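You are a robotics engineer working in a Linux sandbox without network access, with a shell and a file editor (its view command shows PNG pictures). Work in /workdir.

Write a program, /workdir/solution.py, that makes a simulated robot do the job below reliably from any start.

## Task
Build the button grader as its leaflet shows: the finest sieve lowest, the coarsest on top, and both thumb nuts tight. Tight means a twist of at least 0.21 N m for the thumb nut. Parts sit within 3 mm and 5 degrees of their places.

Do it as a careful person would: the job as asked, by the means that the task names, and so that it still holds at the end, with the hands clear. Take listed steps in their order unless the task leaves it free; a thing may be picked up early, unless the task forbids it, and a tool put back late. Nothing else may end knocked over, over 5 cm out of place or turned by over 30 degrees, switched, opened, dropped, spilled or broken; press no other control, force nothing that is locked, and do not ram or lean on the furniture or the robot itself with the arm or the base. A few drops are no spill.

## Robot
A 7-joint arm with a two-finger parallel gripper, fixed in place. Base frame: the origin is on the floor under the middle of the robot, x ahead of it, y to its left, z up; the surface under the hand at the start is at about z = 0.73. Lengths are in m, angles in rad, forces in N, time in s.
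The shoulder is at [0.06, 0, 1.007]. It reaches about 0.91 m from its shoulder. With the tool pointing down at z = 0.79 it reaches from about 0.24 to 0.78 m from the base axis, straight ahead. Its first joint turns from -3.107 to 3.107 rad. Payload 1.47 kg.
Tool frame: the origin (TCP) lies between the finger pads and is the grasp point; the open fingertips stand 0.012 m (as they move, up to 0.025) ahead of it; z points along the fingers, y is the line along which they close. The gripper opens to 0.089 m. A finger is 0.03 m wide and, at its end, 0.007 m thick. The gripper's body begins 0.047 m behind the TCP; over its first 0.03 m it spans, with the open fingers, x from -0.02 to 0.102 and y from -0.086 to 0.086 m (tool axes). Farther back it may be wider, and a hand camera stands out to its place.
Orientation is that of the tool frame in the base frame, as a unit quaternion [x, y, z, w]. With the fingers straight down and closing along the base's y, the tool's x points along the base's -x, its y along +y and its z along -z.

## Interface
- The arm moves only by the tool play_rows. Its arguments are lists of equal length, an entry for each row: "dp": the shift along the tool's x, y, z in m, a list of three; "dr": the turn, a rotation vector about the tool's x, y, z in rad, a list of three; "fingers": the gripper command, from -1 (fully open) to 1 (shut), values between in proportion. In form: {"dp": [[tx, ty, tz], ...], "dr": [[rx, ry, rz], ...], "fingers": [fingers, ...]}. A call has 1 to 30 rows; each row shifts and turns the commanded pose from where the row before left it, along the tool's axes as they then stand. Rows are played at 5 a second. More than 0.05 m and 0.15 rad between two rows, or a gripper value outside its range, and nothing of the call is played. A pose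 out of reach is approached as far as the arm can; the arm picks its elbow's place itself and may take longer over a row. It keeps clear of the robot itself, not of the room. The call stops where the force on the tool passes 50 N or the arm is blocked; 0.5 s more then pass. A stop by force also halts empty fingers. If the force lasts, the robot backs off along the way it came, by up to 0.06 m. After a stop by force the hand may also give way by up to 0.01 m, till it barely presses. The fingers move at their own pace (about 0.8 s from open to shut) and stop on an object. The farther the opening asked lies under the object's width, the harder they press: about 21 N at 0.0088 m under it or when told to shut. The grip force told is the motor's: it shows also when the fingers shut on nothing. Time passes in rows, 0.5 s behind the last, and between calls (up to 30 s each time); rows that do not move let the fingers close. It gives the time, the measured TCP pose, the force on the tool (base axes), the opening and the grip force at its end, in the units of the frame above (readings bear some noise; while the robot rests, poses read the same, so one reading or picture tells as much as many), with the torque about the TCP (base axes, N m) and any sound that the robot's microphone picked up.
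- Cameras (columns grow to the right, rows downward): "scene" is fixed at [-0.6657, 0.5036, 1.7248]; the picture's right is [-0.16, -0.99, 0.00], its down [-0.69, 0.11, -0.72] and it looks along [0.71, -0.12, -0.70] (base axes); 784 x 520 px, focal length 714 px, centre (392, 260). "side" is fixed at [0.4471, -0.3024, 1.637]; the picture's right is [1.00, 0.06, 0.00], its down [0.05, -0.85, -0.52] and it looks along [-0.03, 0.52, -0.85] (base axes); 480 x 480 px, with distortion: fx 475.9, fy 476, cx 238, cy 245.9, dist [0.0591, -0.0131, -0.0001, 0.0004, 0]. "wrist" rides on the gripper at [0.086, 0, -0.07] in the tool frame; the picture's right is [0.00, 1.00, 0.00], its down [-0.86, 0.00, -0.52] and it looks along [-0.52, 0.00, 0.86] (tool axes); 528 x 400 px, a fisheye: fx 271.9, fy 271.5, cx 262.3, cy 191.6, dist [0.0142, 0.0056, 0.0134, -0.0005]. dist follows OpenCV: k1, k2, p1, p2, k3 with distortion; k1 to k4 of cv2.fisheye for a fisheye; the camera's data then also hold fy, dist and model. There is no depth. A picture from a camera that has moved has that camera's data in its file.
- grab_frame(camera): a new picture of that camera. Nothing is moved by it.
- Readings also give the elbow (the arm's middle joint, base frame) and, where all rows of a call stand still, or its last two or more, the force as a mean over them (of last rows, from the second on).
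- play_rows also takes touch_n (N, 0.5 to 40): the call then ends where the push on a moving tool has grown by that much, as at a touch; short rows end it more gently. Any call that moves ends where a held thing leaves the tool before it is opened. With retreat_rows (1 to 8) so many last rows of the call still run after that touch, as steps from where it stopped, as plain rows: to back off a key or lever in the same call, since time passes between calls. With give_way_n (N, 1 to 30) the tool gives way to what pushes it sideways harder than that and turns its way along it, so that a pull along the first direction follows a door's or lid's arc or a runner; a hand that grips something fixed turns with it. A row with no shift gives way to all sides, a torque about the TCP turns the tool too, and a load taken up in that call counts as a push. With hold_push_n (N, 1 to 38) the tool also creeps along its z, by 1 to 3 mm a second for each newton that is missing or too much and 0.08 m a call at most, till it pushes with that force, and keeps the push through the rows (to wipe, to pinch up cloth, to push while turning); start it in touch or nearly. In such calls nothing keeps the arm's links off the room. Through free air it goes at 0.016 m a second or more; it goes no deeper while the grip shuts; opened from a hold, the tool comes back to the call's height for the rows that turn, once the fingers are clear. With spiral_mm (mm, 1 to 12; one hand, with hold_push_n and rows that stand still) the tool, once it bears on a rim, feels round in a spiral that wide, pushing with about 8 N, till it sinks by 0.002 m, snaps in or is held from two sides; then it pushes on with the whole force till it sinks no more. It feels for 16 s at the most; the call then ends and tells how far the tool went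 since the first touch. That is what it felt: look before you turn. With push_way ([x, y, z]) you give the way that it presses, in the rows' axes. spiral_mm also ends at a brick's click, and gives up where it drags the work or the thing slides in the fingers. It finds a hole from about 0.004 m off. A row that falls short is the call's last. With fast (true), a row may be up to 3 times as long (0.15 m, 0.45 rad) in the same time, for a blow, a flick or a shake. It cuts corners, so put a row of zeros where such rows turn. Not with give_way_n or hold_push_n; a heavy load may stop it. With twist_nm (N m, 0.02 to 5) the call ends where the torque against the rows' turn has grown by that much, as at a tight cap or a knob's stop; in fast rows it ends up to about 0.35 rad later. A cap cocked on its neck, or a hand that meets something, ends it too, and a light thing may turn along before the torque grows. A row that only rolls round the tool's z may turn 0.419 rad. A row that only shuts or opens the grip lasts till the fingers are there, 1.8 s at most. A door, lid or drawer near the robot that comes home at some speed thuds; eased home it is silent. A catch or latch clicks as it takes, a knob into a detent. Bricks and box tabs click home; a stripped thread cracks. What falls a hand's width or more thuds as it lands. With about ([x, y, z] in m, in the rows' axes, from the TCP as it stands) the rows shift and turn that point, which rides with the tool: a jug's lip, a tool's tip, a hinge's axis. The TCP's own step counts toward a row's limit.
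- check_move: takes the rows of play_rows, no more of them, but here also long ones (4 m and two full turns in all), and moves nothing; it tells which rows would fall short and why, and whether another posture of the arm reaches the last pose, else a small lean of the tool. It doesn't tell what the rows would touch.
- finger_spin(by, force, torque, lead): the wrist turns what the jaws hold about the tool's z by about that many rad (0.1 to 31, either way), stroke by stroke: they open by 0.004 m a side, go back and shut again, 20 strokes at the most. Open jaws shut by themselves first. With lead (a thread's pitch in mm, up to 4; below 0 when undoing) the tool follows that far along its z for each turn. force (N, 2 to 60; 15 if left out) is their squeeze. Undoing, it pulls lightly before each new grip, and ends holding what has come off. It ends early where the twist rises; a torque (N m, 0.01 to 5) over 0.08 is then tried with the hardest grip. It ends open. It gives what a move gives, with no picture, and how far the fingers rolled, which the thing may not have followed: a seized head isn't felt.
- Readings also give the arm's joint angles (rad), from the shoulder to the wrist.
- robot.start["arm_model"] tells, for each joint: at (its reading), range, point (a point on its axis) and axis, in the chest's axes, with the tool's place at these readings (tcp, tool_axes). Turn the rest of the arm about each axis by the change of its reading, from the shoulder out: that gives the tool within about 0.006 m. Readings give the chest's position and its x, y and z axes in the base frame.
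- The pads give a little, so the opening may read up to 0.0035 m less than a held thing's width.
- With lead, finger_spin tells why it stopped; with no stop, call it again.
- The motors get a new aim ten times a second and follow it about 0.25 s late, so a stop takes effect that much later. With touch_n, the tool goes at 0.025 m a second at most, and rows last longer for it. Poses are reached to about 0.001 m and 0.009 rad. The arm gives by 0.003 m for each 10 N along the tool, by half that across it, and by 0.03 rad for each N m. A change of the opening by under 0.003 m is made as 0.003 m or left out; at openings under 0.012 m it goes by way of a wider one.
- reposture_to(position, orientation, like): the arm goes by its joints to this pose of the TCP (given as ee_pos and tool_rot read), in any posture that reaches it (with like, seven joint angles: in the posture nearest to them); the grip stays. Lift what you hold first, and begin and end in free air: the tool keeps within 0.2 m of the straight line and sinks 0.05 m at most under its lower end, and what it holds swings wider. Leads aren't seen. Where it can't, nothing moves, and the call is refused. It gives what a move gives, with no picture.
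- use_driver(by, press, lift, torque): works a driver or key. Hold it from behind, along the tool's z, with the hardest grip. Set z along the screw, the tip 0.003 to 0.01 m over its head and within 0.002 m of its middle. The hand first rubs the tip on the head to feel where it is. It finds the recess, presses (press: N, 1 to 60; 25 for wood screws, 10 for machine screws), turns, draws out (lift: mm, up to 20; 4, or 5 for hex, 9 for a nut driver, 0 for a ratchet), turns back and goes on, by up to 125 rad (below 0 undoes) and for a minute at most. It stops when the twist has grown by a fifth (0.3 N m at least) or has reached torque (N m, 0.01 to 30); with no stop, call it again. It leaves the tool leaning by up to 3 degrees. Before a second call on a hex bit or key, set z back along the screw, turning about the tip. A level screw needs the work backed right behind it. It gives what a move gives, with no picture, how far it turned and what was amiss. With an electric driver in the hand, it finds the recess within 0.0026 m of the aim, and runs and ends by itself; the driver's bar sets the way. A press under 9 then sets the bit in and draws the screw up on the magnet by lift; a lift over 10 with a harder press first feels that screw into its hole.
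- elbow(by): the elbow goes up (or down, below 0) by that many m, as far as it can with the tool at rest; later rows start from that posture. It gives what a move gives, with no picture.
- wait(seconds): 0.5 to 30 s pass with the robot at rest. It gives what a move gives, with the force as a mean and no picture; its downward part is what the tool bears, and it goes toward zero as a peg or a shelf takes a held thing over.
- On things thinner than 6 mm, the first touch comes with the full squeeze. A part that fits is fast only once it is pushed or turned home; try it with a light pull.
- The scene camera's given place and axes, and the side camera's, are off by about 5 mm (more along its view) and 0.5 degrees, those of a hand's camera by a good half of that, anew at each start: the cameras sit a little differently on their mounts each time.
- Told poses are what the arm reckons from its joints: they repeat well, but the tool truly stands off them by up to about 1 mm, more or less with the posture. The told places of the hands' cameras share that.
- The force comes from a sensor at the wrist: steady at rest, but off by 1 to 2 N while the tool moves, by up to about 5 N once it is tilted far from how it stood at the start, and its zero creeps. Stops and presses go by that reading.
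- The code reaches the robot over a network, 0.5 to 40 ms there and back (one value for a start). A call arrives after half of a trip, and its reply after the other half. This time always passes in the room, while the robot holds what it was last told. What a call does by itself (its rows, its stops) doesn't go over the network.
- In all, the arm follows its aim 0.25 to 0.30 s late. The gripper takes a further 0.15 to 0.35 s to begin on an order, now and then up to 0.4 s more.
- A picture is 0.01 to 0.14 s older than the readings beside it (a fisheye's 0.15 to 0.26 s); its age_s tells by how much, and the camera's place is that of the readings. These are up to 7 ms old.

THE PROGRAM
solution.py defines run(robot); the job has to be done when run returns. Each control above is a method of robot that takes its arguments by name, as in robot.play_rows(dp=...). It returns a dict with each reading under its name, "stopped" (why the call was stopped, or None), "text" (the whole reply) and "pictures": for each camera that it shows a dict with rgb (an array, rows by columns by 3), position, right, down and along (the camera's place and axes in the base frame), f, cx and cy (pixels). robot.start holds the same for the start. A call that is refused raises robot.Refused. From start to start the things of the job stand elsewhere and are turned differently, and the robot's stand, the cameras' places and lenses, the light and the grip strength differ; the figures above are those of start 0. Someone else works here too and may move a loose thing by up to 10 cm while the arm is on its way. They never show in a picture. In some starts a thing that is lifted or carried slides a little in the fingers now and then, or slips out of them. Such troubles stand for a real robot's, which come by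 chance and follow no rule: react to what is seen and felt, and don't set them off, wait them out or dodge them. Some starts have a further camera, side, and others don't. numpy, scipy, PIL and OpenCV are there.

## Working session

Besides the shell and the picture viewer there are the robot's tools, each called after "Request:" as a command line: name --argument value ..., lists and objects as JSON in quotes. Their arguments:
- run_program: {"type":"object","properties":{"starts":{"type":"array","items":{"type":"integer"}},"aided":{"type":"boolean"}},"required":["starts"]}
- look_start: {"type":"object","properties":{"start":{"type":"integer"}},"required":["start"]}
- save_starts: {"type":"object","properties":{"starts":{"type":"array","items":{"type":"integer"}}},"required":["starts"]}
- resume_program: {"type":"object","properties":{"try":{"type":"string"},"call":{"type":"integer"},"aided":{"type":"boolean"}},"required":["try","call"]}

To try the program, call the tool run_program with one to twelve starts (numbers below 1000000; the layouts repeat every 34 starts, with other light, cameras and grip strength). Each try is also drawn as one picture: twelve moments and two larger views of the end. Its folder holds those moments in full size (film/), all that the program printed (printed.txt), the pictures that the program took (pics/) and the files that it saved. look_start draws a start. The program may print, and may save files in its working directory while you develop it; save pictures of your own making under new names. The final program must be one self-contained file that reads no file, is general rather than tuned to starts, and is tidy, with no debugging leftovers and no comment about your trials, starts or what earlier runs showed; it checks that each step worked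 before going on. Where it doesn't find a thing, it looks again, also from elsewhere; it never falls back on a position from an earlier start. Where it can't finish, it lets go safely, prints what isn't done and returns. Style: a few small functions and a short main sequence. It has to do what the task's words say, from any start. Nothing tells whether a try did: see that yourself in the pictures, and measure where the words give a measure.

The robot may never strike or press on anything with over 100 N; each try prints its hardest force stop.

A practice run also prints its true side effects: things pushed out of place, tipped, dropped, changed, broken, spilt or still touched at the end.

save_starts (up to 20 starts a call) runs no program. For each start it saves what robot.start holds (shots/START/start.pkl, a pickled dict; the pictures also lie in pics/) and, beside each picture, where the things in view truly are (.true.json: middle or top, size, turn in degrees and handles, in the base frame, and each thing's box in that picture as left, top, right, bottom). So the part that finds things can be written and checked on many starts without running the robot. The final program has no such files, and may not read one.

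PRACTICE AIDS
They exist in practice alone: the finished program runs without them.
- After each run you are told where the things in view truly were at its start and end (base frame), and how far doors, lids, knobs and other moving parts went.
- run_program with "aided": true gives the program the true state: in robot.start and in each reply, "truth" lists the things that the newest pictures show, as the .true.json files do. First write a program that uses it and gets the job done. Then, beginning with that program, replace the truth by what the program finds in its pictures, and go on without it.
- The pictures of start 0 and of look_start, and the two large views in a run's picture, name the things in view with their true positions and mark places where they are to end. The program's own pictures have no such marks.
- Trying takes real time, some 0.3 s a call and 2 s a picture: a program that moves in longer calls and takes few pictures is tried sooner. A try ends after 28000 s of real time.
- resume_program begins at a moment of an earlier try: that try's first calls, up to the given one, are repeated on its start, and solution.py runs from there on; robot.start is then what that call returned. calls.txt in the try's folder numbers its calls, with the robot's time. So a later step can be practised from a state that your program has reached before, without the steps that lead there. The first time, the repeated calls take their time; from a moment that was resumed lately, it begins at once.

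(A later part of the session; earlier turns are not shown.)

View /workdir/runs/083_start17011/film.png

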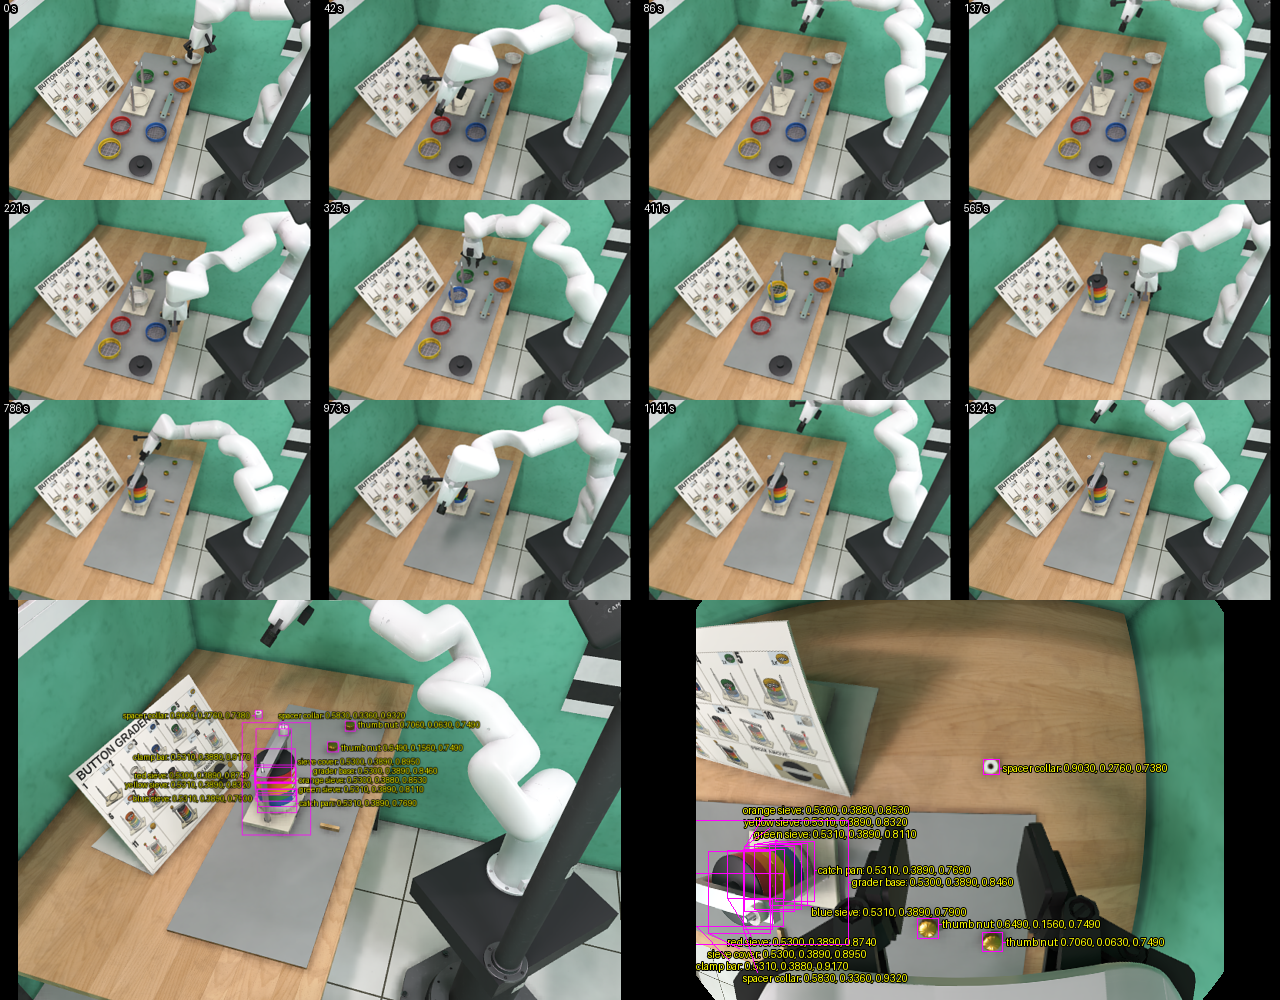

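```bash
cd /workdir; cp solution.py dev/solution_v083.py; cp -r src dev/src_v083; ls runs/083_start17011; ls runs/083_start17011/pics | wc -l; grep -n "grab_frame" runs/083_start17011/calls.txt | wc -l; sed -n '700,1060p' solution.py
```

```text
calls.txt
film
film.png
pics
printed.txt
solution.py
440
217
    return bench.arm.picture()


# ---------------------------------------------------------------- finding things

FLAT = np.array([15 * MM, 15 * MM, 0, 0, 0, 8 * DEG])  # how far a thing that lies flat may be off
LEANS = {SIEVE: [5, 45], PAN: [5, 45], COVER: [5, 45], COLLAR: [10, 90], NUT: [0, 35, 90, 180]}
BLOB = {SIEVE: (0.04, 0.052), PAN: (0, 0.05), COVER: (0, 0.05), COLLAR: (0, 0.011), NUT: (0, 0.015)}
CLEAR = {SIEVE: 0.25, PAN: 0.45, COVER: 0.35, BAR: 0.45, COLLAR: 0.35, NUT: 0.24, BASE: 0.35}  # least quality of a true match


def around(place, far, step, turns):
    """Poses on a level grid round the place."""
    span = np.arange(-far, far + step / 2, step)
    x, y, turn = grid(span, span, turns).T
    return place @ pose(np.stack([x, y, 0 * x], 1), np.outer(turn, Z))


def level(place):
    """The pose, turned upright."""
    return pose(at(place), Z * np.arctan2(place[1, 0] - place[0, 1], place[0, 0] + place[1, 1]))


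def find_base(bench, side):
    """Seeks the base by its edges, in two pictures of the table at that side of the robot."""
    arm, pictures = bench.arm, []
    arm.move(lifted(arm.aim, 1.1 - arm.aim[2, 3]))
    arm.play(arm.aim @ spin(np.linspace(0, -arm.state["joint angles"][6], 12)))
    arm.right_elbow()
    for yaw in side - 12 * DEG, side + 12 * DEG:
        arm.move(spin(yaw) @ tool(np.pi, -25 * DEG, [0.48, 0, 1.2]) @ pose(-CAMERA))
        pictures.append(arm.picture())
    guesses = around(spin(side) @ pose([0.55, 0, TABLE + BOARD.boxes[0, 3]]), 0.42, 0.017, TURNS[:12])
    base = search(BASE, None, guesses[abs(norm(at(guesses)[:, :2], axis=1) - 0.57) < 0.23], FLAT, pictures)
    if quality(BASE, None, base, pictures) < CLEAR[BASE]:
        raise Trouble("the base isn't to be seen")
    bench.base.pose = base if base[:3, 1] @ at(base) > 0 else base @ spin(np.pi)


def overview(bench, stray=0.0):
    """Pictures from above the left, the middle and the right of the board; stray varies the viewpoints."""
    pictures, frame = [], bench.base.pose if bench.board.pose is None else bench.board.pose @ pose(0.05 * Y)
    for x in sorted([-0.28, 0, 0.3], key=lambda x: x * at(inv(frame) @ bench.arm.aim)[0], reverse=True):
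        eye, lean = np.array([x, 0, 1.13 - frame[2, 3]]) + stray * RANDOM.uniform(-1, 1, 3) * [1, 1, 0.2], -20 * DEG - 3 * stray
        travel(bench, [frame @ tool(-np.pi / 2, lean, eye * [k, 1, 1] + (k - 1) * 0.3 * Y) @ pose(-CAMERA) for k in (1, 0.8, 0.6)])
        pictures.append(bench.arm.picture())
    return pictures


def calibrate(bench):
    """Corrects the camera's place from views all round the base, then finds the board and the leaflet."""
    base, pictures = bench.base, []
    for roll, lean in np.array([(100, -10), (50, 0), (-50, 0), (-100, -10)]) * DEG:
        hand = tool(bearing(at(base.pose)) + np.pi + roll, lean, at(base.pose) + Z * 0.09) @ pose([0.155, 0, -0.257] - CAMERA)
        inward = (SHOULDER - at(base.pose)) * [1, 1, 0]
        travel(bench, [pose(inward * share) @ hand for share in np.arange(0, 0.4, 0.06)])
        pictures.append(bench.arm.picture())
    pictures += overview(bench)
    base.pose = search(BASE, None, [base.pose], FLAT, pictures)
    for reach in (6, 3, 2, 1.5):
        base.pose = polish([(BASE, ALONE)], base.pose, FLAT, pictures, reach=reach, calibrate=True)
    if quality(BASE, None, base.pose, pictures) < 0.45:
        raise Trouble("the views of the base don't agree")
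    on_table = lifted(base.pose, TABLE - base.pose[2, 3])
    board = search(BOARD, None, around(on_table @ pose(-0.05 * Y), 0.12, 0.01, [0]), FLAT * [1, 1, 1, 1, 1, 0.3], pictures[4:])
    bench.board.pose = polish([(BOARD, ALONE)], board, FLAT, pictures)
    uv = pictures[5].project(grid(np.arange(-0.3, 0.3, 0.02), np.arange(-0.14, 0.14, 0.02), [0.009]), bench.board.pose)[None]
    grey = np.median(sample(pictures[5].rgb, uv)[0], 0)
    Picture.balance = grey.mean() / grey
    guesses = around(bench.board.pose @ pose(0.22 * Y), 0.16, 0.016, np.arange(-15, 16, 5) * DEG) @ spin(-30 * DEG, X)
    leaflet = search(LEAFLET, None, guesses, np.array([10 * MM, 10 * MM, 4 * MM, DEG, DEG, 2 * DEG]), pictures)
    bench.leaflet.pose = leaflet if quality(LEAFLET, None, leaflet, pictures) > 0.3 else None
    return pictures[4:]


def spot_bar(bench, part, last, pictures):
    """The bar mirrors the room and has no colour of its own: it is sought by its edges, near its last place or in front of
    the base, then farther round that, then all over the board."""
    likely = bench.base.pose @ pose([0, -0.155, 0.019]) if last is None else last
    turns, spread = np.arange(0, 180, 10) * DEG, np.array([8 * MM, 8 * MM, 6 * MM, 0, 3 * DEG, 5 * DEG])
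    near = around(lifted(level(likely), TABLE + 0.022 - likely[2, 3]), 0.14, 0.01, turns)
    anywhere = around(lifted(bench.board.pose, 0.022), 0.48, 0.012, turns)
    finds = [(0.28, last)]
    for odds, guesses in (1, [likely]), (0.9, near), (0.8, anywhere[abs(at(inv(bench.board.pose) @ anywhere)[:, 1]) < 0.18]):
        found = search(BAR, None, guesses, spread, pictures, bench.screens())
        if BASE.distance(moved(inv(bench.base.pose) @ found, BAR.points)).min() > -4.5 * MM:
            finds.append((odds * quality(BAR, None, found, pictures, bench.screens()) * part.hope(at(found)) ** 0.25, found))
        if finds[-1][0] > 0.37:
            break
    return max(finds, key=lambda find: find[0])[1]


def spot(bench, part, pictures):
    """The part's rough pose, or None. It is sought on the table and, as less likely, on top of the grader."""
    top = max([20 * MM] + [other.seat[2, 3] + 7 * MM for other in bench.parts if other.placed and other.shape not in (COLLAR, NUT)])
    planes = [(1.0, bench.board.pose @ pose([0, 0.075, 0.02]), (0.58, 0.255)), (0.5, lifted(bench.base.pose, top + 0.014), (0.12, 0.09))]
    shape, screens, finds = part.shape, bench.screens(), []
    for odds, frame, half in planes:
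        for contrast, place in blobs(part.colour, BLOB[shape], pictures, frame, half, screens)[:2 + len(part.not_at)]:
            found, merit = pose(place), contrast * odds * part.hope(place)
            if shape not in (COLLAR, NUT):
                found = search(shape, part.colour, [found], 1.5 * freedom(shape, 6 * MM), pictures, screens, 10)
                merit *= ramp(quality(shape, part.colour, found, pictures, screens) / CLEAR[shape], 0.5, 1.2)
            finds.append((merit, found))
    merit, found = max(finds, key=lambda find: find[0], default=(0, None))
    return found if merit else None


def survey(bench, pictures):
    """Finds the grader again, and roughly all parts that are still loose."""
    loose = [part for part in bench.parts if not part.placed]
    last = {part: part.pose for part in loose}
    for part in loose:
        part.pose = None
    find_grader(bench, pictures)
    for part in sorted(loose, key=lambda part: [SIEVE, COVER, PAN, BAR, NUT, COLLAR].index(part.shape)):
        if part.shape is BAR:
            part.pose = spot_bar(bench, part, last[part], pictures)
            if part.pose is not None and bench.rests[0].pose is None:
                bench.rests[0].pose, bench.rests[1].pose = (part.pose @ pose(side * 0.045 * X) for side in (-1, 1))
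        else:
            part.pose = spot(bench, part, pictures)


def get_bearings(bench):
    """Finds the base, the camera's true place and the parts; where that fails, it begins again from elsewhere."""
    for side in np.clip(bearing(at(bench.arm.aim)), -1, 1), *np.array([45, 0, -45, 25, -25, 75, -75]) * DEG:
        try:
            find_base(bench, side)
            return survey(bench, calibrate(bench))
        except Trouble as trouble:
            print(f"{trouble}; looking again")
            Picture.correction, bench.board.pose, bench.leaflet.pose = np.eye(4), None, None
    raise Lost("the grader's base isn't to be found")


def find_grader(bench, pictures):
    """Measures the base afresh, as it is loose; what is on it goes along."""
    base, placed = bench.base, [part for part in bench.parts if part.placed]
    on_studs = [part for part in placed if part.shape in (BAR, COLLAR)]
    screens = bench.screens([base])
    found = search(BASE, None, [base.pose], FLAT / 4, pictures, screens, rounds=6, coarse=2.0)
    if quality(BASE, None, found, pictures, screens) < CLEAR[BASE] and len(pictures) > 1:
        screens = bench.screens([base, *placed])
        found = search(BASE, None, around(base.pose, 0.11, 0.01, np.arange(-30, 31, 10) * DEG), FLAT / 2, pictures, screens)
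    if quality(BASE, None, found, pictures, screens) < 0.8 * CLEAR[BASE]:
        raise Trouble("the base isn't where it was seen")
    for refined in False, True:
        if refined:
            bodies = [(BASE, ALONE)] + [(part.shape, part.seat) for part in on_studs]
            found = polish(bodies, found, FLAT / 4, pictures, bench.screens([base, *on_studs]))
        for part in placed:
            part.pose = found @ inv(base.pose) @ part.pose
        base.pose = found


def freedom(shape, shift):
    """How far a part may be off along and about its axes, when its outline may be off by the shift."""
    turn = min(shift / shape.size, 0.2)
    return np.array([shift, shift, shift, 0, turn, turn] if shape is BAR else [shift, shift, shift, turn, turn, 0])


def best_fit(bench, part, pictures):
    """Each way that the part may lie is fitted by itself, till its place has settled; one that floats or sinks counts for less."""
    shape, screens, found = part.shape, bench.screens([part]), part.pose

    def merit(place):
        on_edges, length = support(shape, part.colour, place[None], pictures, 1.0, screens)
        gap = bench.clearance(place[None], shape.dots, [part])
        return ((on_edges - 0.2 * length) * (1 - 0.3 * ramp(abs(gap), 2 * MM, 4 * MM)))[0]

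    def refit(place, shift, coarse):
        starts = [[place]] + [pose(at(place)) @ spin(TURNS[::2]) @ spin(lean * DEG, Y) for lean in LEANS.get(shape, [])]
        if shape is BAR:
            starts.append(place @ pose(np.outer(np.linspace(-0.1, 0.1, 26), X)))
        return max((search(shape, part.colour, start, freedom(shape, shift), pictures, screens, 9, coarse) for start in starts), key=merit)

    for _ in range(4):
        before, found = found, refit(found, 6 * MM, 4.0)
        if norm(at(found) - at(before)) < 6 * MM:
            break
    return refit(found, 3 * MM, 2.0)


def measure(bench, part, pictures):
    """The part's pose from close pictures, whichever way it lies."""
    shape, screens, spread = part.shape, bench.screens([part]), freedom(part.shape, 6 * MM)
    found = polish([(shape, ALONE)], best_fit(bench, part, pictures), spread, pictures, screens)
    sunk = shape in (COLLAR, NUT) and bench.clearance(found[None], shape.dots, [part])[0] < -4.5 * MM
    if sunk or quality(shape, part.colour, found, pictures, screens) < CLEAR[shape]:
        part.not_at.append(at(part.pose))
        raise Trouble("it isn't where it was seen")
    if shape in (COLLAR, BAR) and found[2, 2] < 0:
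        found = found @ spin(np.pi, X)
    if tilt(found) < (8 if shape is NUT else 3) * DEG:
        found, standing = level(found), bench.ground(at(found)) - shape.points[:, 2].min()
        found[2, 3] = standing if abs(found[2, 3] - standing) < 3 * MM else found[2, 3]
        return polish([(shape, ALONE)], found, spread * [1, 1, 0, 0, 0, 1], pictures, screens)
    return found if shape is BAR else pose(at(found), Z * np.arctan2(found[1, 2], found[0, 2])) @ spin(tilt(found), Y)


def examine(bench, part):
    """Looks at the part from near and from several sides, and goes round a sieve till its label shows."""
    sides, far = ((55, -55, -170), 0.75) if part.shape in (COLLAR, NUT) else ((42, -42), 1)
    first = 1 if attitude(bench.arm.aim)[1] < 0 else -1
    offsets = [(bench.base.pose @ spin(first * side * DEG))[:3, :3] @ [0, -0.14 * far, 0.18 * far] for side in sides]
    pictures = [look(bench, at(part.pose), offset) for offset in offsets]
    part.pose = measure(bench, part, pictures)
    if part.shape is SIEVE:
        part.pose = part.pose @ spin(mesh_turn(part.pose, pictures))
        unseen = sorted(part.pose @ spin(TURNS[::6]), key=lambda side: side[:3, 1] @ bench.base.pose[:3, 1])
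        while (turn := label_turn(part.pose, pictures, bench.screens([part]))) is None and unseen and tilt(part.pose) < 25 * DEG:
            with contextlib.suppress(Trouble):
                pictures.append(look(bench, at(part.pose), unseen.pop()[:3, :3] @ [0, -0.16, 0.17]))
        part.pose, part.keyed, part.label_seen = part.pose @ spin(turn or 0.0), part.tries < 8, turn is not None


def locate(bench, part):
    """Finds the part exactly; where it isn't at its last place, the whole table is searched again from other viewpoints."""
    for attempt in range(5):
        if attempt or part.pose is None:
            survey(bench, overview(bench, 0.02 * attempt))
        if part.pose is not None:
            try:
                return examine(bench, part)
            except Trouble as trouble:
                print(f"{part.name}: {trouble}; looking again")
    raise Lost("it isn't to be found")


# ---------------------------------------------------------------- taking and placing

THREAD = 7.3 * MM  # a thumb nut's way from the start of its thread to the collar
HOME = 2.5 * MM  # a part that stops lower than this over its seat has gone home
TIGHT = 0.21  # N m
PITCH = 1.25 * MM
STROKE = 4.0  # the fingers' roll in one stroke on a nut, well inside the last joint's range
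PADS = pose(0.018 * Z)  # where shut fingers hold a thing, in the tool frame
STANDOFF = pose(-0.055 * Z)  # where the hand stops before a grasp, for a last look
WIDTH = {SIEVE: 5.4 * MM, PAN: 5.4 * MM, COVER: 31 * MM, BAR: 26 * MM, COLLAR: 22 * MM, NUT: 29.5 * MM}


def grasps(shape):
    """Grips on a part, and the hand's pose while the fingers close: a ring tips up into a hand that leans to reach it."""
    if shape in (SIEVE, PAN):
        point, choices = (0, -47.3, -2), (TURNS, [0, 180], [0, 10, 18, 26], [0], [0], [0])
    elif shape is COVER:
        point, choices = (0, 0, 0), (TURNS, [0], [0], np.arange(-36, 37, 12), [0], [0, -3])
    elif shape is BAR:
        point, choices = (0, 0, -4), ([0, np.pi], [0], [0], [0], [0, -20, 20], [0, -3])
    else:
        point, choices = (0, 0, 3 * (shape is NUT)), (TURNS, [0], [0], np.arange(-170, 180, 10), [-8, -4, 0, 4, 8], [-1, 1, 3, 5, 8])
    turn, flip, lean, pitch, aside, depth = grid(*choices).T
    if shape is COVER:
        depth -= np.maximum(15 * abs(np.sin(pitch * DEG)) - 3, 0)
    tips = spin(turn) @ pose(np.multiply(point, MM))
    hand = tool(flip * DEG, pitch * DEG) @ pose(np.stack([-aside * MM, 0 * aside, depth * MM - fingertip(WIDTH[shape])], 1))
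    return tips @ hand, tips @ spin(lean * DEG, X) @ hand


def pad_contact(shape, grips):
    """The share of a small part's widest flank that lies on the finger pads."""
    x, _, z = np.moveaxis(moved(inv(grips), np.outer(np.linspace(*shape.tubes[0, 2:4], 15), Z)), -1, 0)
    return ((abs(x) < 13.5 * MM) & (z < fingertip(WIDTH[shape]) - MM)).mean(-1)


def standing(shape, grips):
    """To put a part down: the hand's lean, the part's tilt at that, the TCP's height, and how far the part then falls."""
    wanted = np.arctan2(-grips[..., 2, 0], -grips[..., 2, 2])
    lean = np.clip(wanted, -60 * DEG, 25 * DEG)
    spheres = hand_spheres(WIDTH[shape] + 0.01)
    part = -moved(tool(0, lean) @ inv(grips), shape.points)[..., 2].min(-1)
    hand = MM - (moved(tool(0, lean), spheres[:, :3])[..., 2] - spheres[:, 3]).min(-1)
    return lean, abs(wanted - lean), np.maximum(part, hand), np.maximum(hand - part, 0)


def square(shape, grips):
    """Whether a part sits straight and deep enough in the fingers to go on the grader."""
    return (tilt(grips) > 165 * DEG) & (moved(inv(grips), shape.points)[..., 2].min(-1) < fingertip(WIDTH[shape]) - 4 * MM)


def approach(part):
    """How far in front of its seat the part stops for a look; rings go between the posts, and the bar would hide them."""
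    return [0.125, 0] if part.shape in (PAN, SIEVE, COVER) else [0.085] if part.shape is BAR else [0]


def seat_turns(bench, part, grip, margin=7 * MM):
    """The turns about the part's axis at which the hand can put it on the grader, best first."""
    turns = TURNS[:1] if part.keyed else TURNS[::12] if part.shape is BAR else TURNS
    hands = bench.base.pose @ part.seat @ spin(turns) @ grip
    spheres, above = hand_spheres(WIDTH[part.shape] + 0.02), lifted(hands, part.entry + 0.02)
    room = np.minimum(bench.clearance(above, spheres, [part]), bench.clearance(lifted(hands, 0.015), spheres, [part]))
    front = pose(-approach(part)[0] * bench.base.pose[:3, 1]) @ above
    good = reachable(np.array([hands, above, front])).all(0) & (room > margin) & square(part.shape, grip)
    good &= part.label_seen or not part.keyed
    behind = at(inv(bench.base.pose) @ hands)[:, 1] / 0.05
    swapped = (part.shape is BAR) * ((bench.base.pose @ spin(turns))[:, :3, 0] @ part.pose[:3, 0] < 0)  # end for end
    return turns[good][np.argsort((abs(attitude(hands)[1]) / 3 + behind + 3 * swapped)[good])]


def plan_grasp(bench, part):
    """Grasps that are free and in reach, best first, as (grip, hand, opening); one that can't go on the grader stands it up."""
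    shape, (grips, closing) = part.shape, grasps(part.shape)
    hands = part.pose @ closing
    if shape is COLLAR:
        grips, hands = np.vstack([grips, grips]), np.vstack([hands, part.pose @ spin(np.pi, Y) @ closing])
    contact = pad_contact(shape, grips) if shape.size < 0.03 else np.ones(len(grips))
    good = (tilt(hands) > 115 * DEG) & (contact > 0.45) & reachable(hands @ STANDOFF) & reachable(lifted(hands, 0.05))
    good[good] = bench.reaches(hands[good])
    grips, hands, contact = grips[good], hands[good], contact[good]
    _, askew, _, fall = standing(shape, grips)
    cost = (np.pi - tilt(hands)) * 2 + abs(attitude(hands)[1]) * 0.3 - 3 * contact + askew * 5 + fall * 600
    cost += 10 * ~square(shape, grips) + (np.pi - tilt(grips)) + 40 * abs(at(inv(grips))[:, 0]) + RANDOM.uniform(0, part.tries / 4, len(cost))
    cost += 20 * (bench.clearance(hands @ STANDOFF, hand_spheres(WIDTH[shape] + 0.03)) < 11 * MM)
    options = []
    for slack in 0.02, 0.007:
        opening = WIDTH[shape] + slack
        spheres = np.vstack([hand_spheres(opening), hand_spheres(WIDTH[shape])[:30]])
        gap = bench.clearance(hands, spheres, [part])
        room = bench.clearance(hands @ pose(-0.015 * Z), spheres, [part])
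        total = cost + 2 * ramp(gap, 3 * MM, MM) + 2 * ramp(room, 15 * MM, 3 * MM) + 1.5 * (slack < 0.01)
        options += [(total[k], grips[k], hands[k], opening) for k in np.flatnonzero((gap > 1.2 * MM) & (room > 3 * MM))]
    options = sorted(options, key=lambda option: option[0])[:100]
    if part.keyed:
        options.sort(key=lambda option: not len(seat_turns(bench, part, option[1], 13 * MM)))
    return [option[1:] for option in options]


def close_on(bench, part, options):
    """Goes to the part, checks that it is still there, and shuts the fingers on it."""
    arm = bench.arm
    arm.grip(WIDTH[part.shape] + 0.03)
    grip, hand, opening = options[travel(bench, [hand @ STANDOFF for _, hand, _ in options])]
    pictures, screens, spread = [arm.picture()], bench.screens([part]), np.array([2 * MM, 2 * MM, 0.5 * MM, 0, 0, 0])
    found = search(part.shape, part.colour, [part.pose], spread, pictures, screens, rounds=6, coarse=2.0)
    if quality(part.shape, part.colour, found, pictures, screens) < 0.7 * CLEAR[part.shape]:
        raise Trouble("it has moved")
    shift = pose(at(polish([(part.shape, ALONE)], found, spread / 4, pictures, screens)) - at(part.pose))
    hand, part.pose = shift @ hand, shift @ part.pose
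    arm.grip(opening)
    if not arm.move(hand @ pose(-0.025 * Z), 0.015) or not arm.move(hand, 0.005, touch_n=5):
        if norm(at(arm.hand) - at(hand)) > 3 * MM:
            raise Trouble("the fingers met something")
    missed = pose(at(arm.hand) - at(hand))
    arm.grip(0)
    bench.held, bench.grip = part, grip @ pose((inv(hand) @ missed @ hand)[:3, 3] * [1, 0, 1])
    if not holding(bench):
        part.not_at.append(at(part.pose))
        raise Trouble("the fingers didn't get it")


def holding(bench):
    return bench.held is not None and bench.arm.fingers == 1 and abs(bench.arm.opening - WIDTH[bench.held.shape]) < 3.5 * MM


def measure_grip(bench, picture):
    """Where the held part sits in the fingers now; it may have slid along them or downward."""
    part, shape, pads = bench.held, bench.held.shape, bench.arm.hand @ PADS
    if not holding(bench):
        raise Trouble("it slipped out of the fingers")
    offset = inv(bench.grip @ PADS)
```

```bash
cd /workdir; sed -n '1060,1350p' solution.py
```

```text
    offset = inv(bench.grip @ PADS)
    spread = np.array([1.5 if shape.size > 0.03 else 0.3, 0.7, 1, 0.3 / shape.size, 1 / shape.size, 0.3 / shape.size]) * MM
    slides = pose(np.multiply.outer(np.arange(-2, 19, 1.5) * MM, [pads[:3, 2], -Z]).reshape(-1, 3)) @ pads
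    found = search(shape, part.colour, slides, spread, [picture], (), 9, 2.0, offset)
    if quality(shape, part.colour, found @ offset, [picture]) < 0.7 * CLEAR[shape]:
        raise Trouble("it sits askew in the fingers")
    found = polish([(shape, offset)], found, spread / 2, [picture]) @ offset
    if part.keyed:
        found = found @ spin(mesh_turn(found, [picture]))
    bench.grip = inv(found) @ bench.arm.hand


def pick(bench, part, options):
    arm = bench.arm
    part.misses += 1
    close_on(bench, part, options)
    arm.ease(lifted(arm.aim, 0.04 + (part.entry if on_stud(bench, part) else 0)))
    measure_grip(bench, arm.picture())
    part.misses = 0


def let_go(bench):
    """Opens the fingers a little and draws the hand back."""
    arm, part = bench.arm, bench.held
    if part:
        part.pose, bench.held = arm.hand @ inv(bench.grip), None
        arm.grip(WIDTH[part.shape] + 0.014)
    arm.move(arm.aim @ pose(-0.015 * Z), 0.008)
    arm.move(lifted(arm.aim, 0.04), 0.02)


def set_down(bench):
    """Stands the held part on a free spot of the board, as upright as the hand can lean."""
    arm, part = bench.arm, bench.held
    lean, _, height, _ = standing(part.shape, bench.grip)
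    spots = bench.board.pose @ pose(grid(np.arange(-0.36, 0.37, 0.03), np.arange(-0.09, 0.1, 0.03), [BOARD.boxes[0, 3]]))
    room = bench.room(at(spots) + 0.008 * Z)
    spots, room = (values[room > part.shape.size + 0.015] for values in (spots, room))
    number, turn = grid(np.arange(len(spots)), TURNS).T
    number, hands = number.astype(int), tool(turn, lean)
    middle = at(hands @ inv(bench.grip)) * [1, 1, 0]
    hands = pose(at(spots)[number] - middle + Z * height) @ hands
    cost = norm(at(hands) - at(arm.aim), axis=1) * 3 + abs(attitude(hands)[1]) / 2 + 4 * ramp(room[number] - part.shape.size, 0.06, 0.015)
    cost += 10 * ramp(norm(at(hands) - SHOULDER, axis=1), 0.65, 0.75)
    good = bench.reaches(hands) & (bench.clearance(hands, bench.load(), [bench.board]) > 8 * MM)
    hands = hands[good][np.argsort(cost[good])]
    hand = hands[travel(bench, lifted(hands, 0.025))]
    arm.move(lifted(hand, -6 * MM), 0.004, touch_n=3)
    let_go(bench)


def hemmed_in(bench, part):
    """Whether the part has come to lie beside the grader or another thing."""
    beside = norm(at(inv(bench.base.pose) @ part.pose)[:2]) > 0.055 and part.pose[2, 3] < TABLE + 0.08
    return beside and bench.room(moved(part.pose, part.shape.points), [part]).min() < 0.05


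def slides(bench, part):
    """Level ways that bring the part no nearer to anything, and end on the board; those that gain most room first."""
    ways = np.linspace(0, [far * way for far in np.arange(0.04, 0.23, 0.03) for way in spin(TURNS)[:, :3, 0]], 12, axis=1)
    room = bench.room(moved(part.pose, part.shape.points[::2]) + ways[:, :, None], [part]).min(2)
    inside = (abs(moved(inv(bench.board.pose), at(part.pose) + ways[:, -1]))[:, :2] < BOARD.boxes[0, :2] - 0.04).all(1)
    merit = np.minimum(room[:, -1], 0.07) - 0.1 * norm(ways[:, -1], axis=1) + 3 * np.minimum(room.min(1) - np.minimum(room[:, 0], 0), 0)
    return ways[inside][np.argsort(-merit[inside])]


def draw_out(bench, part):
    """Sets the shut fingers on the middle of a part that is hemmed in, and slides it into the open."""
    arm, spheres = bench.arm, hand_spheres(0)
    turn, lean = grid(TURNS, np.arange(-50, 31, 10) * DEG).T
    hands = tool(turn, lean, at(part.pose)) @ pose(np.outer(np.sign(lean), -0.015 * X) - fingertip(0) * Z)
    hands = hands[np.argsort(abs(lean) + abs(attitude(hands)[1]) / 6)]
    part.misses = 0
    arm.grip(0)
    for way in slides(bench, part)[:20]:
        course = pose([*way, 0.03 * Z, 0.06 * Z])[:, None] @ hands
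        good = (bench.reaches(course) & (bench.clearance(course, spheres, [part, bench.board]) > 5 * MM)).all(0)
        if good.any():
            hand = hands[good][travel(bench, lifted(hands[good], 0.06))]
            arm.move(lifted(hand, -0.012), 0.004, touch_n=3)
            arm.play(pose(np.linspace(0, way[-1], 30)) @ arm.aim, touch_n=15, hold_push_n=5, push_way=(-Z @ hand[:3, :3]).tolist())
            arm.aim, part.pose = arm.hand, pose(way[-1]) @ part.pose
            return arm.move(lifted(arm.aim, 0.07), 0.02)
    raise Trouble("there is no room to take it")


def lower(bench, part, turn):
    """Lowers the held part onto its seat by touch; where it lands on a rim, it is tried a little to each side."""
    arm, start = bench.arm, THREAD if part.shape is NUT else 0
    seat, rim = lifted(bench.base.pose @ part.seat @ spin(turn), start), part.entry - start
    ways = [(seat @ spin(angle * DEG))[:3, 0] * far for far in (1.3 * MM, 2.6 * MM) for angle in (0, 180, 60, 240, 120, 300)]

    def left():
        return (arm.hand - seat @ bench.grip)[2, 3]

    for shift in [0 * X, *ways]:
        arm.trim(pose(shift + (rim + 4 * MM) * Z) @ seat @ bench.grip)
        arm.play([arm.aim] * 2)
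        calm = arm.rub()
        arm.move(lifted(arm.aim, -left() - 3 * MM), 0.003, touch_n=3)
        if holding(bench) and left() > rim - 3 * MM and part.shape is BAR:
            arm.press(3, 30, wiggle=3 * MM)
        elif holding(bench) and left() > rim - 3 * MM and part.shape in (COLLAR, NUT):
            arm.press(4, 2, spiral_mm=4)
        for count in range(25 if part.shape in (BAR, COLLAR) else 2):
            if holding(bench) and HOME < left() < rim - 3 * MM:
                arm.peck(left() + 3 * MM, calm) if part.shape in (BAR, COLLAR) else arm.press(6 + 4 * count, 20)
        if left() > HOME or not holding(bench):
            measure_grip(bench, arm.picture())
        if left() <= HOME:
            return
        arm.move(lifted(arm.aim, rim + 4 * MM - left()), 0.005)
    raise Trouble("it doesn't go onto its seat")


def put_on(bench, part, turn):
    """Brings the held part over its seat and lowers it."""
    arm = bench.arm
    for front, care in zip(approach(part), [{}, {"touch_n": 6}]):
        travel(bench, [bench.base.pose @ pose([0, -front, part.entry + 0.014]) @ part.seat @ spin(turn) @ bench.grip], **care)
        picture = arm.picture()
        measure_grip(bench, picture)
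        find_grader(bench, [picture])
    lower(bench, part, turn)


def twist_held(bench):
    """Rolls the shut fingers slowly over a corner of the nut; gives the twist that the nut has withstood at rest."""
    arm = bench.arm
    zero = np.mean(arm.twists(0, 8))
    arm.grip(0)
    if not holding(bench):
        raise Trouble("it isn't between the fingers")
    return np.convolve(arm.twists(0.025, 28), np.ones(4) / 4).max() - zero


def tighten(bench):
    """Takes the held nut squarely from above and spins it down, stroke by stroke, till it proves tight."""
    arm, part = bench.arm, bench.held
    nut, seat = at(arm.hand @ inv(bench.grip)), at(bench.base.pose @ part.seat)
    heights = np.maximum(nut[2] - np.arange(21) * STROKE / (2 * np.pi) * PITCH, seat[2])
    bench.grip = tool(0, 0, 0.0205 * Z)

    def open_at(roll, height):
        arm.grip(WIDTH[NUT] + 0.014)
        arm.trim(pose([*nut[:2], height], Z * (bearing(nut) - np.pi + roll)) @ bench.grip)

    open_at(attitude(arm.aim)[1], heights[0])
    for count in range(20):
        open_at(STROKE / 2, heights[count])
        arm.spin(by=STROKE, torque=1.7 * TIGHT, lead=PITCH / MM)
        if arm.state["stopped"] or heights[count] <= seat[2]:
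            open_at(0, heights[count + 1])
            twist = twist_held(bench)
            if twist > TIGHT * (1.2 if count < 14 else 1.05):
                print(f"{part.name}: holds {twist:.2f} N m")
                return
    raise Trouble("it turns without getting tight")


def on_stud(bench, part):
    """Whether the part is threaded on its stud, however far down."""
    off = at(inv(bench.base.pose @ part.seat) @ part.pose)
    return part.shape in (BAR, COLLAR, NUT) and norm(off[:2]) < 5 * MM and off[2] < part.entry - 3 * MM and tilt(part.pose) < 30 * DEG


def seated(bench, part):
    off = inv(bench.base.pose @ part.seat) @ part.pose
    turned = part.keyed and not (part.label_seen and abs(np.arctan2(off[1, 0], off[0, 0])) < 4 * DEG)
    if part.shape in (BAR, COLLAR, NUT):
        return on_stud(bench, part) and abs(off[2, 3]) < 3.5 * MM
    return norm(at(off)[:2]) < 2.7 * MM and abs(off[2, 3]) < 2.7 * MM and tilt(off) < 2.5 * DEG and not turned


def confirm(bench, part):
    """One more picture, with the hand drawn back, shows whether the part has stayed where the fingers left it."""
    pictures, screens, spread = [bench.arm.picture()], bench.screens([part]), freedom(part.shape, 2 * MM)
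    if on_stud(bench, part):
        part.pose, spread = level(part.pose), spread * [1, 1, 0, 0, 0, 1]
    found = search(part.shape, part.colour, [part.pose], spread, pictures, screens, 8, 2.0)
    found = polish([(part.shape, ALONE)], found, spread / 2, pictures, screens)
    part.pose = found @ spin(mesh_turn(found, pictures)) if part.keyed else found
    find_grader(bench, pictures)
    return quality(part.shape, part.colour, part.pose, pictures, screens) > 0.7 * CLEAR[part.shape] and seated(bench, part)


def recover(bench, part):
    """Frees the hand: a part that it still holds is put down on the board, or else right below. A lost part is sought afresh."""
    arm = bench.arm
    if holding(bench):
        try:
            return set_down(bench)
        except Trouble:
            if holding(bench):
                arm.move(lifted(arm.aim, -0.3), 0.005, touch_n=4)
    if bench.held or arm.aim[2, 3] < 0.85:
        let_go(bench)
    if part.pose is not None and part.shape is not BAR and not on_stud(bench, part):
        part.pose = None


def attempt(bench, part):
    """One go at a part; tells whether it is on its seat afterwards."""
    locate(bench, part)
    if part.shape is not NUT and seated(bench, part):
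        return True
    options = plan_grasp(bench, part)
    if (not options or part.misses > 1) and hemmed_in(bench, part):
        draw_out(bench, part)
        survey(bench, overview(bench))
        return False
    if part.shape is NUT and on_stud(bench, part):
        close_on(bench, part, options)
    else:
        pick(bench, part, options)
        turns = seat_turns(bench, part, bench.grip)
        if not len(turns):
            set_down(bench)
            return False
        put_on(bench, part, turns[0])
    if part.shape is NUT:
        tighten(bench)
    let_go(bench)
    return confirm(bench, part)


def install(bench, part):
    for part.tries in range(12):
        try:
            if attempt(bench, part):
                part.placed = True
                return
        except Trouble as trouble:
            print(f"{part.name}: {trouble}")
            recover(bench, part)
    raise Lost("it can't be brought to its seat")


def lean_of_stack(bench, cover):
    """How far the cover sits off its place, in the base's axes, as seen from both front corners."""
    middle, spread = at(bench.base.pose) + 0.11 * Z, np.array([4 * MM, 4 * MM, 0, 0, 0, 0])
    pictures = [look(bench, middle, (bench.base.pose @ spin(side * DEG))[:3, :3] @ [0, -0.16, 0.18]) for side in (35, -35)]
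    find_grader(bench, pictures)
    screens, home = bench.screens([cover]), bench.base.pose @ cover.seat
    found = search(COVER, cover.colour, [home], spread, pictures, screens)
    cover.pose = polish([(COVER, ALONE)], found, spread / 2, pictures, screens)
    if quality(COVER, cover.colour, cover.pose, pictures, screens) < CLEAR[COVER]:
        raise Trouble("the cover isn't to be seen on the stack")
    return at(inv(home) @ cover.pose)


def centre(bench, cover, lean):
    """Takes the cover's knob past the bar and brings it to the middle."""
    arm, grips = bench.arm, cover.seat @ tool(TURNS[::12], 0, (fingertip(WIDTH[COVER]) + 5 * MM) * Z)
    arm.grip(WIDTH[COVER] + 0.02)
    grip = grips[travel(bench, lifted(bench.base.pose @ grips, 0.06))]
    if arm.move(bench.base.pose @ pose(lean * X) @ grip, 0.005, touch_n=6):
        arm.grip(0)
        arm.move(bench.base.pose @ grip, 0.002, touch_n=10)
        arm.grip(WIDTH[COVER] + 0.02)
    arm.move(lifted(arm.aim, 0.06), 0.02)


def straighten(bench):
    """The rings have some play, so the stack may have come to lean."""
    cover = next(part for part in bench.parts if part.shape is COVER)
    for goes_left in 4, 3, 2, 1, 0:
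        with contextlib.suppress(Trouble):
            lean = lean_of_stack(bench, cover)
            if norm(lean) < 2 * MM:
                return
            if goes_left:
                centre(bench, cover, lean)
    raise Lost("the stack doesn't show as straight")


def run(robot):
    bench = Bench(robot)
    try:
        get_bearings(bench)
        for part in bench.parts:
            install(bench, part)
            print(f"{part.name}: in place")
        straighten(bench)
        print("The grader is built.")
    except (Trouble, Lost) as reason:
        print(f"Stopped, as {reason}. Not done:", ", ".join(part.name for part in bench.parts if not part.placed) or "a straight stack")
    bench.arm.move(lifted(bench.arm.aim, max(1.06 - bench.arm.aim[2, 3], 0.01)))
```

```bash
cd /workdir; sed -n '286,425p' solution.py
```

```text
        matrix, pull = np.eye(len(free)), -change[free] / spread[free]
        for picture, (shape, offset) in itertools.product(pictures, bodies):
            others = [*screens, *((other, places[0] @ where) for other, where in bodies if where is not offset)]
            points, uv, normal, piece = (a[0] for a in picture.trace(shape, places[:1] @ offset, others))
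            seen = piece > 0.3
            if seen.any():
                miss, trust = edge_offsets(picture, uv[seen], normal[seen], reach)
                shifted = picture.project(points[seen], places[1:] @ offset, picture.told @ corrections[1:])
                slopes = ((shifted - uv[seen]) * normal[seen]).sum(2) / 1e-3
                weight = trust * np.minimum(piece[seen], 6) / 3 / (1 + (3 * miss / reach) ** 2) ** 2
                matrix, pull = matrix + slopes * weight @ slopes.T, pull + slopes @ (weight * miss)
        change[free] += np.linalg.solve(matrix, pull) * spread[free]
    return place @ nudge(change)


def blobs(colour, radii, pictures, frame, half, screens=()):
    """Places on the frame's plane where an annulus of the colour stands out from its surroundings, with their contrast."""
    cell = 2.5 * MM
    xs, ys = (np.arange(-h, h, cell) for h in half)
    points = moved(frame, grid(xs, ys, [0])).reshape(len(xs), len(ys), 3)
    total = seen = 0
    for picture in pictures:
        uv, eye = picture.project(points), at(picture.camera)
        tint, weight = sample(picture.tint(colour), uv), norm(points - eye, axis=2) ** -4
        lit = tint > 0.02
        for shape, place in screens:
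            local = moved(inv(place), points[lit])
            weight[lit] *= ~shape.blocks(local, at(inv(place) @ picture.camera)) & (shape.distance(local) > 3 * MM)
        total, seen = total + weight * tint, seen + weight * sample(picture.free, uv)
    inner, outer = radii
    span = np.arange(-round(1.7 * outer / cell) - 1, round(1.7 * outer / cell) + 2) * cell
    away = np.hypot(span, span[:, None])
    part, around = (away >= inner) & (away <= outer), (away > max(1.3 * outer, outer + 6 * MM)) & (away <= span[-1])
    sector = np.round(np.arctan2(span, span[:, None]) * 4 / np.pi) % 8
    masks = [part] + [around & (sector == k) for k in range(8)]
    inside, *beside = (cv2.filter2D(total / (seen + 1e-9), -1, mask / mask.sum()) for mask in masks)
    contrast = inside - np.sort(beside, 0)[-2:].mean(0)
    peaks = (contrast == cv2.dilate(contrast, (away <= 1.5 * outer).astype(np.uint8))) & (contrast > 0.08)
    return sorted(zip(contrast[peaks], points[peaks]), key=lambda peak: -peak[0])


def quality(shape, colour, place, pictures, screens=()):
    """The share of the outline that lies on edges."""
    found, length = support(shape, colour, place[None], pictures, 1.0, screens)
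    return found[0] / max(length[0], 40)


def mesh_turn(place, pictures):
    """By how much a sieve's wires are turned from the axes of its pose, within 45 degrees."""
    span = np.arange(-38, 38, 0.5) * MM
    points, angles, energy = grid(span, span, [-12 * MM]), np.arange(0, 180, 0.5) * DEG, 0
    for picture in pictures:
        uv = picture.project(points, place).reshape(len(span), len(span), 2)
        thin = cv2.morphologyEx(sample(picture.rgb, uv).mean(2), cv2.MORPH_TOPHAT, cv2.getStructuringElement(cv2.MORPH_ELLIPSE, (11, 11)))
        wires = (thin.clip(0, 25) - cv2.GaussianBlur(thin.clip(0, 25), (0, 0), 4)) * sample(picture.free, uv)
        seen = (norm(points[:, :2], axis=1) < 38 * MM) & ~SIEVE.blocks(points, at(inv(place) @ picture.camera))
        strips = (np.stack([np.cos(angles), np.sin(angles)], 1) @ points[seen, :2].T / 0.0007 + 60).astype(int)
        energy = energy + np.array([(np.bincount(strip, wires.ravel()[seen]) ** 2).sum() for strip in strips])
    energy = energy.reshape(2, -1).sum(0)
    return wrap(4 * angles[np.argmax(sum(np.roll(energy, shift) for shift in range(-3, 4)))]) / 4


def label_turn(place, pictures, screens):
    """The quarter turn that brings the -y axis of a sieve's pose to its white label, or None while that is unseen."""
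    def wall(middle, half):
        angle, z = grid((middle + np.linspace(-half, half, 9)) * DEG, np.linspace(0, 7, 4) * MM).T
        return np.stack([0.05 * np.sin(angle), -0.05 * np.cos(angle), z], 1)

    colourful = np.ones(4)
    for quarter, picture in itertools.product(range(4), pictures):
        side = place @ spin(quarter * np.pi / 2)
        way = at(inv(side) @ picture.camera) + 0.05 * Y
        patches = np.array([wall(0, 14), wall(np.copysign(28, way[0]), 6)])
        uv = picture.project(patches, side)
        seen = sample(picture.free, uv) > 0.5
        for shape, where in screens:
            seen &= ~shape.blocks(moved(inv(where) @ side, patches), at(inv(where) @ picture.camera))
        if -way[1] > 0.2 * norm(way) and seen.mean(1).min() > 0.7:
            rgb = sample(picture.rgb, uv) * Picture.balance + 1
            label, beside = np.median(1 - rgb.min(2) / rgb.max(2), 1)
            colourful[quarter] = min(colourful[quarter], label / beside)
    return np.argmin(colourful) * np.pi / 2 if colourful.min() < 0.58 else None


# ---------------------------------------------------------------- the arm

SHOULDER = np.array([0.06, 0, 1.007])
CAMERA = np.array([0.086, 0, -0.07])
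TURNS = np.arange(24) * 15 * DEG
WRIST = moved(spin(TURNS[::2]), np.array([[0.085, 0, -0.247], [0.115, 0, -0.34]])).reshape(-1, 3)  # wherever the elbow may be


class Trouble(Exception):
    """A step didn't work, and may be tried again."""


class Lost(Exception):
    """The job can't be finished."""


def tool(yaw, lean=0.0, place=(0, 0, 0)):
    """Fingers down and the camera looking along yaw; a lean above zero lowers the camera."""
    return pose(place) @ spin(yaw) @ np.diag([-1.0, 1, -1, 1]) @ spin(lean, -Y)


def lifted(frame, height):
    return pose(np.multiply.outer(height, Z)) @ frame


def sidestep(frame, step):
    """The frame shifted along x and y, and turned round the vertical by a way measured at the studs."""
    turned = spin(step[2] / (POST * MM)) @ frame
    turned[:3, 3] = at(frame) + [*step[:2], 0]
    return turned


def tilt(frame):
    return np.arccos(np.clip(frame[..., 2, 2], -1, 1))


def bearing(places):
    return np.arctan2(places[..., 1], places[..., 0] - SHOULDER[0])


def attitude(hands):
    """The hand's lean as a level rotation vector, and its roll from the middle of the last joint's range."""
    axis = np.cross(-Z, hands[..., :3, 2])
    lean = axis / (norm(axis, axis=-1, keepdims=True) + 1e-9) * (np.pi - tilt(hands))[..., None]
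    upright = pose(turn=-lean) @ hands
    return lean, wrap(np.arctan2(upright[..., 1, 0], upright[..., 0, 0]) - bearing(at(hands)))


def reachable(hands):
    """Whether the arm gets there with its elbow up, neither stretched nor folded, and with its wrist bent downward."""
    way = hands[..., :3, 2]
    wrist = at(hands) - 0.247 * way - SHOULDER
    stretch, out = np.hypot((wrist * way).sum(-1), norm(np.cross(wrist, way), axis=-1) - 0.076), norm(wrist[..., :2], axis=-1)
    forearm = np.arccos(np.clip((0.0346 + stretch ** 2) / (0.702 * stretch), -1, 1)) - np.arctan2(wrist[..., 2], out - 0.076) + 0.22
    bend = np.arctan2(-way[..., 2], (way * wrist)[..., :2].sum(-1) / out) - forearm
    return (stretch < 0.638) & (stretch > 0.175) & (bend > 0.22) & (abs(attitude(hands)[1]) < 2.7)
```

```bash
cd /workdir/runs/083_start17011; ls pics | head -8; ls pics | tail -3; ls film; awk 'NR<=3' calls.txt | cut -c1-250; grep -n "" calls.txt | awk -F: '$1>=440 && $1<=560' | cut -c1-150
```

```text
000_scene.json
000_scene.png
000_side.json
000_side.png
000_wrist.json
000_wrist.png
005_wrist.json
005_wrist.png
927_wrist.png
930_wrist.json
930_wrist.png
00_0s.png
01_42s.png
02_86s.png
03_137s.png
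04_221s.png
05_325s.png
06_411s.png
07_565s.png
08_786s.png
09_973s.png
10_1141s.png
11_1324s.png
1 1.6 s play_rows
2 4.5 s play_rows
3 6.4 s play_rows
440:440 714.8 s check_move
441:441 717.7 s play_rows
442:442 717.7 s grab_frame
443:443 719.0 s reposture_to
444:444 719.0 s check_move
445:445 721.7 s play_rows
446:446 721.7 s grab_frame
447:447 724.2 s check_move
448:448 730.7 s play_rows
449:449 732.3 s play_rows
450:450 732.3 s grab_frame
451:451 732.3 s check_move
452:452 734.2 s play_rows
453:453 734.3 s grab_frame
454:454 734.3 s check_move
455:455 737.0 s play_rows
456:456 737.0 s grab_frame
457:457 738.0 s reposture_to
458:458 738.1 s check_move
459:459 740.6 s play_rows
460:460 740.6 s grab_frame
461:461 740.6 s check_move
462:462 743.8 s play_rows
463:463 743.8 s grab_frame
464:464 747.5 s reposture_to
465:465 747.6 s check_move
466:466 754.3 s play_rows
467:467 754.3 s grab_frame
468:468 754.4 s check_move
469:469 757.3 s play_rows
470:470 757.3 s grab_frame
471:471 757.4 s check_move
472:472 762.3 s play_rows
473:473 762.3 s grab_frame
474:474 762.3 s check_move
475:475 764.7 s play_rows
476:476 764.7 s grab_frame
477:477 766.0 s reposture_to
478:478 766.0 s check_move
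479:479 769.4 s play_rows
480:480 769.4 s grab_frame
481:481 771.9 s check_move
482:482 779.2 s play_rows
483:483 782.1 s play_rows
484:484 782.1 s grab_frame
485:485 782.1 s check_move
486:486 786.1 s play_rows
487:487 786.1 s grab_frame
488:488 786.1 s check_move
489:489 790.0 s play_rows
490:490 790.0 s grab_frame
491:491 791.4 s reposture_to
492:492 791.4 s check_move
493:493 794.7 s play_rows
494:494 794.7 s grab_frame
495:495 796.0 s reposture_to
496:496 796.1 s check_move
497:497 798.8 s play_rows
498:498 798.8 s grab_frame
499:499 801.8 s reposture_to
500:500 802.5 s reposture_to
501:501 803.2 s reposture_to
502:502 803.4 s check_move
503:503 810.0 s play_rows
504:504 811.9 s play_rows
505:505 811.9 s grab_frame
506:506 812.0 s check_move
507:507 815.9 s play_rows
508:508 815.9 s grab_frame
509:509 815.9 s check_move
510:510 819.9 s play_rows
511:511 819.9 s grab_frame
512:512 822.4 s play_rows
513:513 823.8 s reposture_to
514:514 823.8 s check_move
515:515 826.7 s play_rows
516:516 826.8 s grab_frame
517:517 826.8 s check_move
518:518 829.5 s play_rows
519:519 829.5 s grab_frame
520:520 829.5 s check_move
521:521 831.9 s play_rows
522:522 831.9 s grab_frame
523:523 836.0 s reposture_to
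524:524 836.1 s check_move
525:525 842.0 s play_rows
526:526 842.0 s grab_frame
527:527 842.1 s check_move
528:528 845.4 s play_rows
529:529 845.4 s grab_frame
530:530 845.5 s check_move
531:531 847.2 s play_rows
532:532 847.2 s grab_frame
533:533 849.4 s play_rows
534:534 850.5 s play_rows
535:535 851.9 s play_rows
536:536 851.9 s check_move
537:537 854.8 s play_rows
538:538 854.8 s grab_frame
539:539 855.9 s reposture_to
540:540 855.9 s check_move
541:541 858.8 s play_rows
542:542 858.8 s grab_frame
543:543 858.9 s check_move
544:544 861.2 s play_rows
545:545 861.2 s grab_frame
546:546 864.8 s reposture_to
547:547 864.9 s check_move
548:548 871.4 s play_rows
549:549 873.7 s play_rows
550:550 873.8 s grab_frame
551:551 873.8 s check_move
552:552 876.1 s play_rows
553:553 876.1 s grab_frame
554:554 876.2 s check_move
555:555 878.3 s play_rows
556:556 878.3 s grab_frame
557:557 880.4 s play_rows
558:558 880.4 s check_move
559:559 884.3 s play_rows
560:560 884.4 s grab_frame
```

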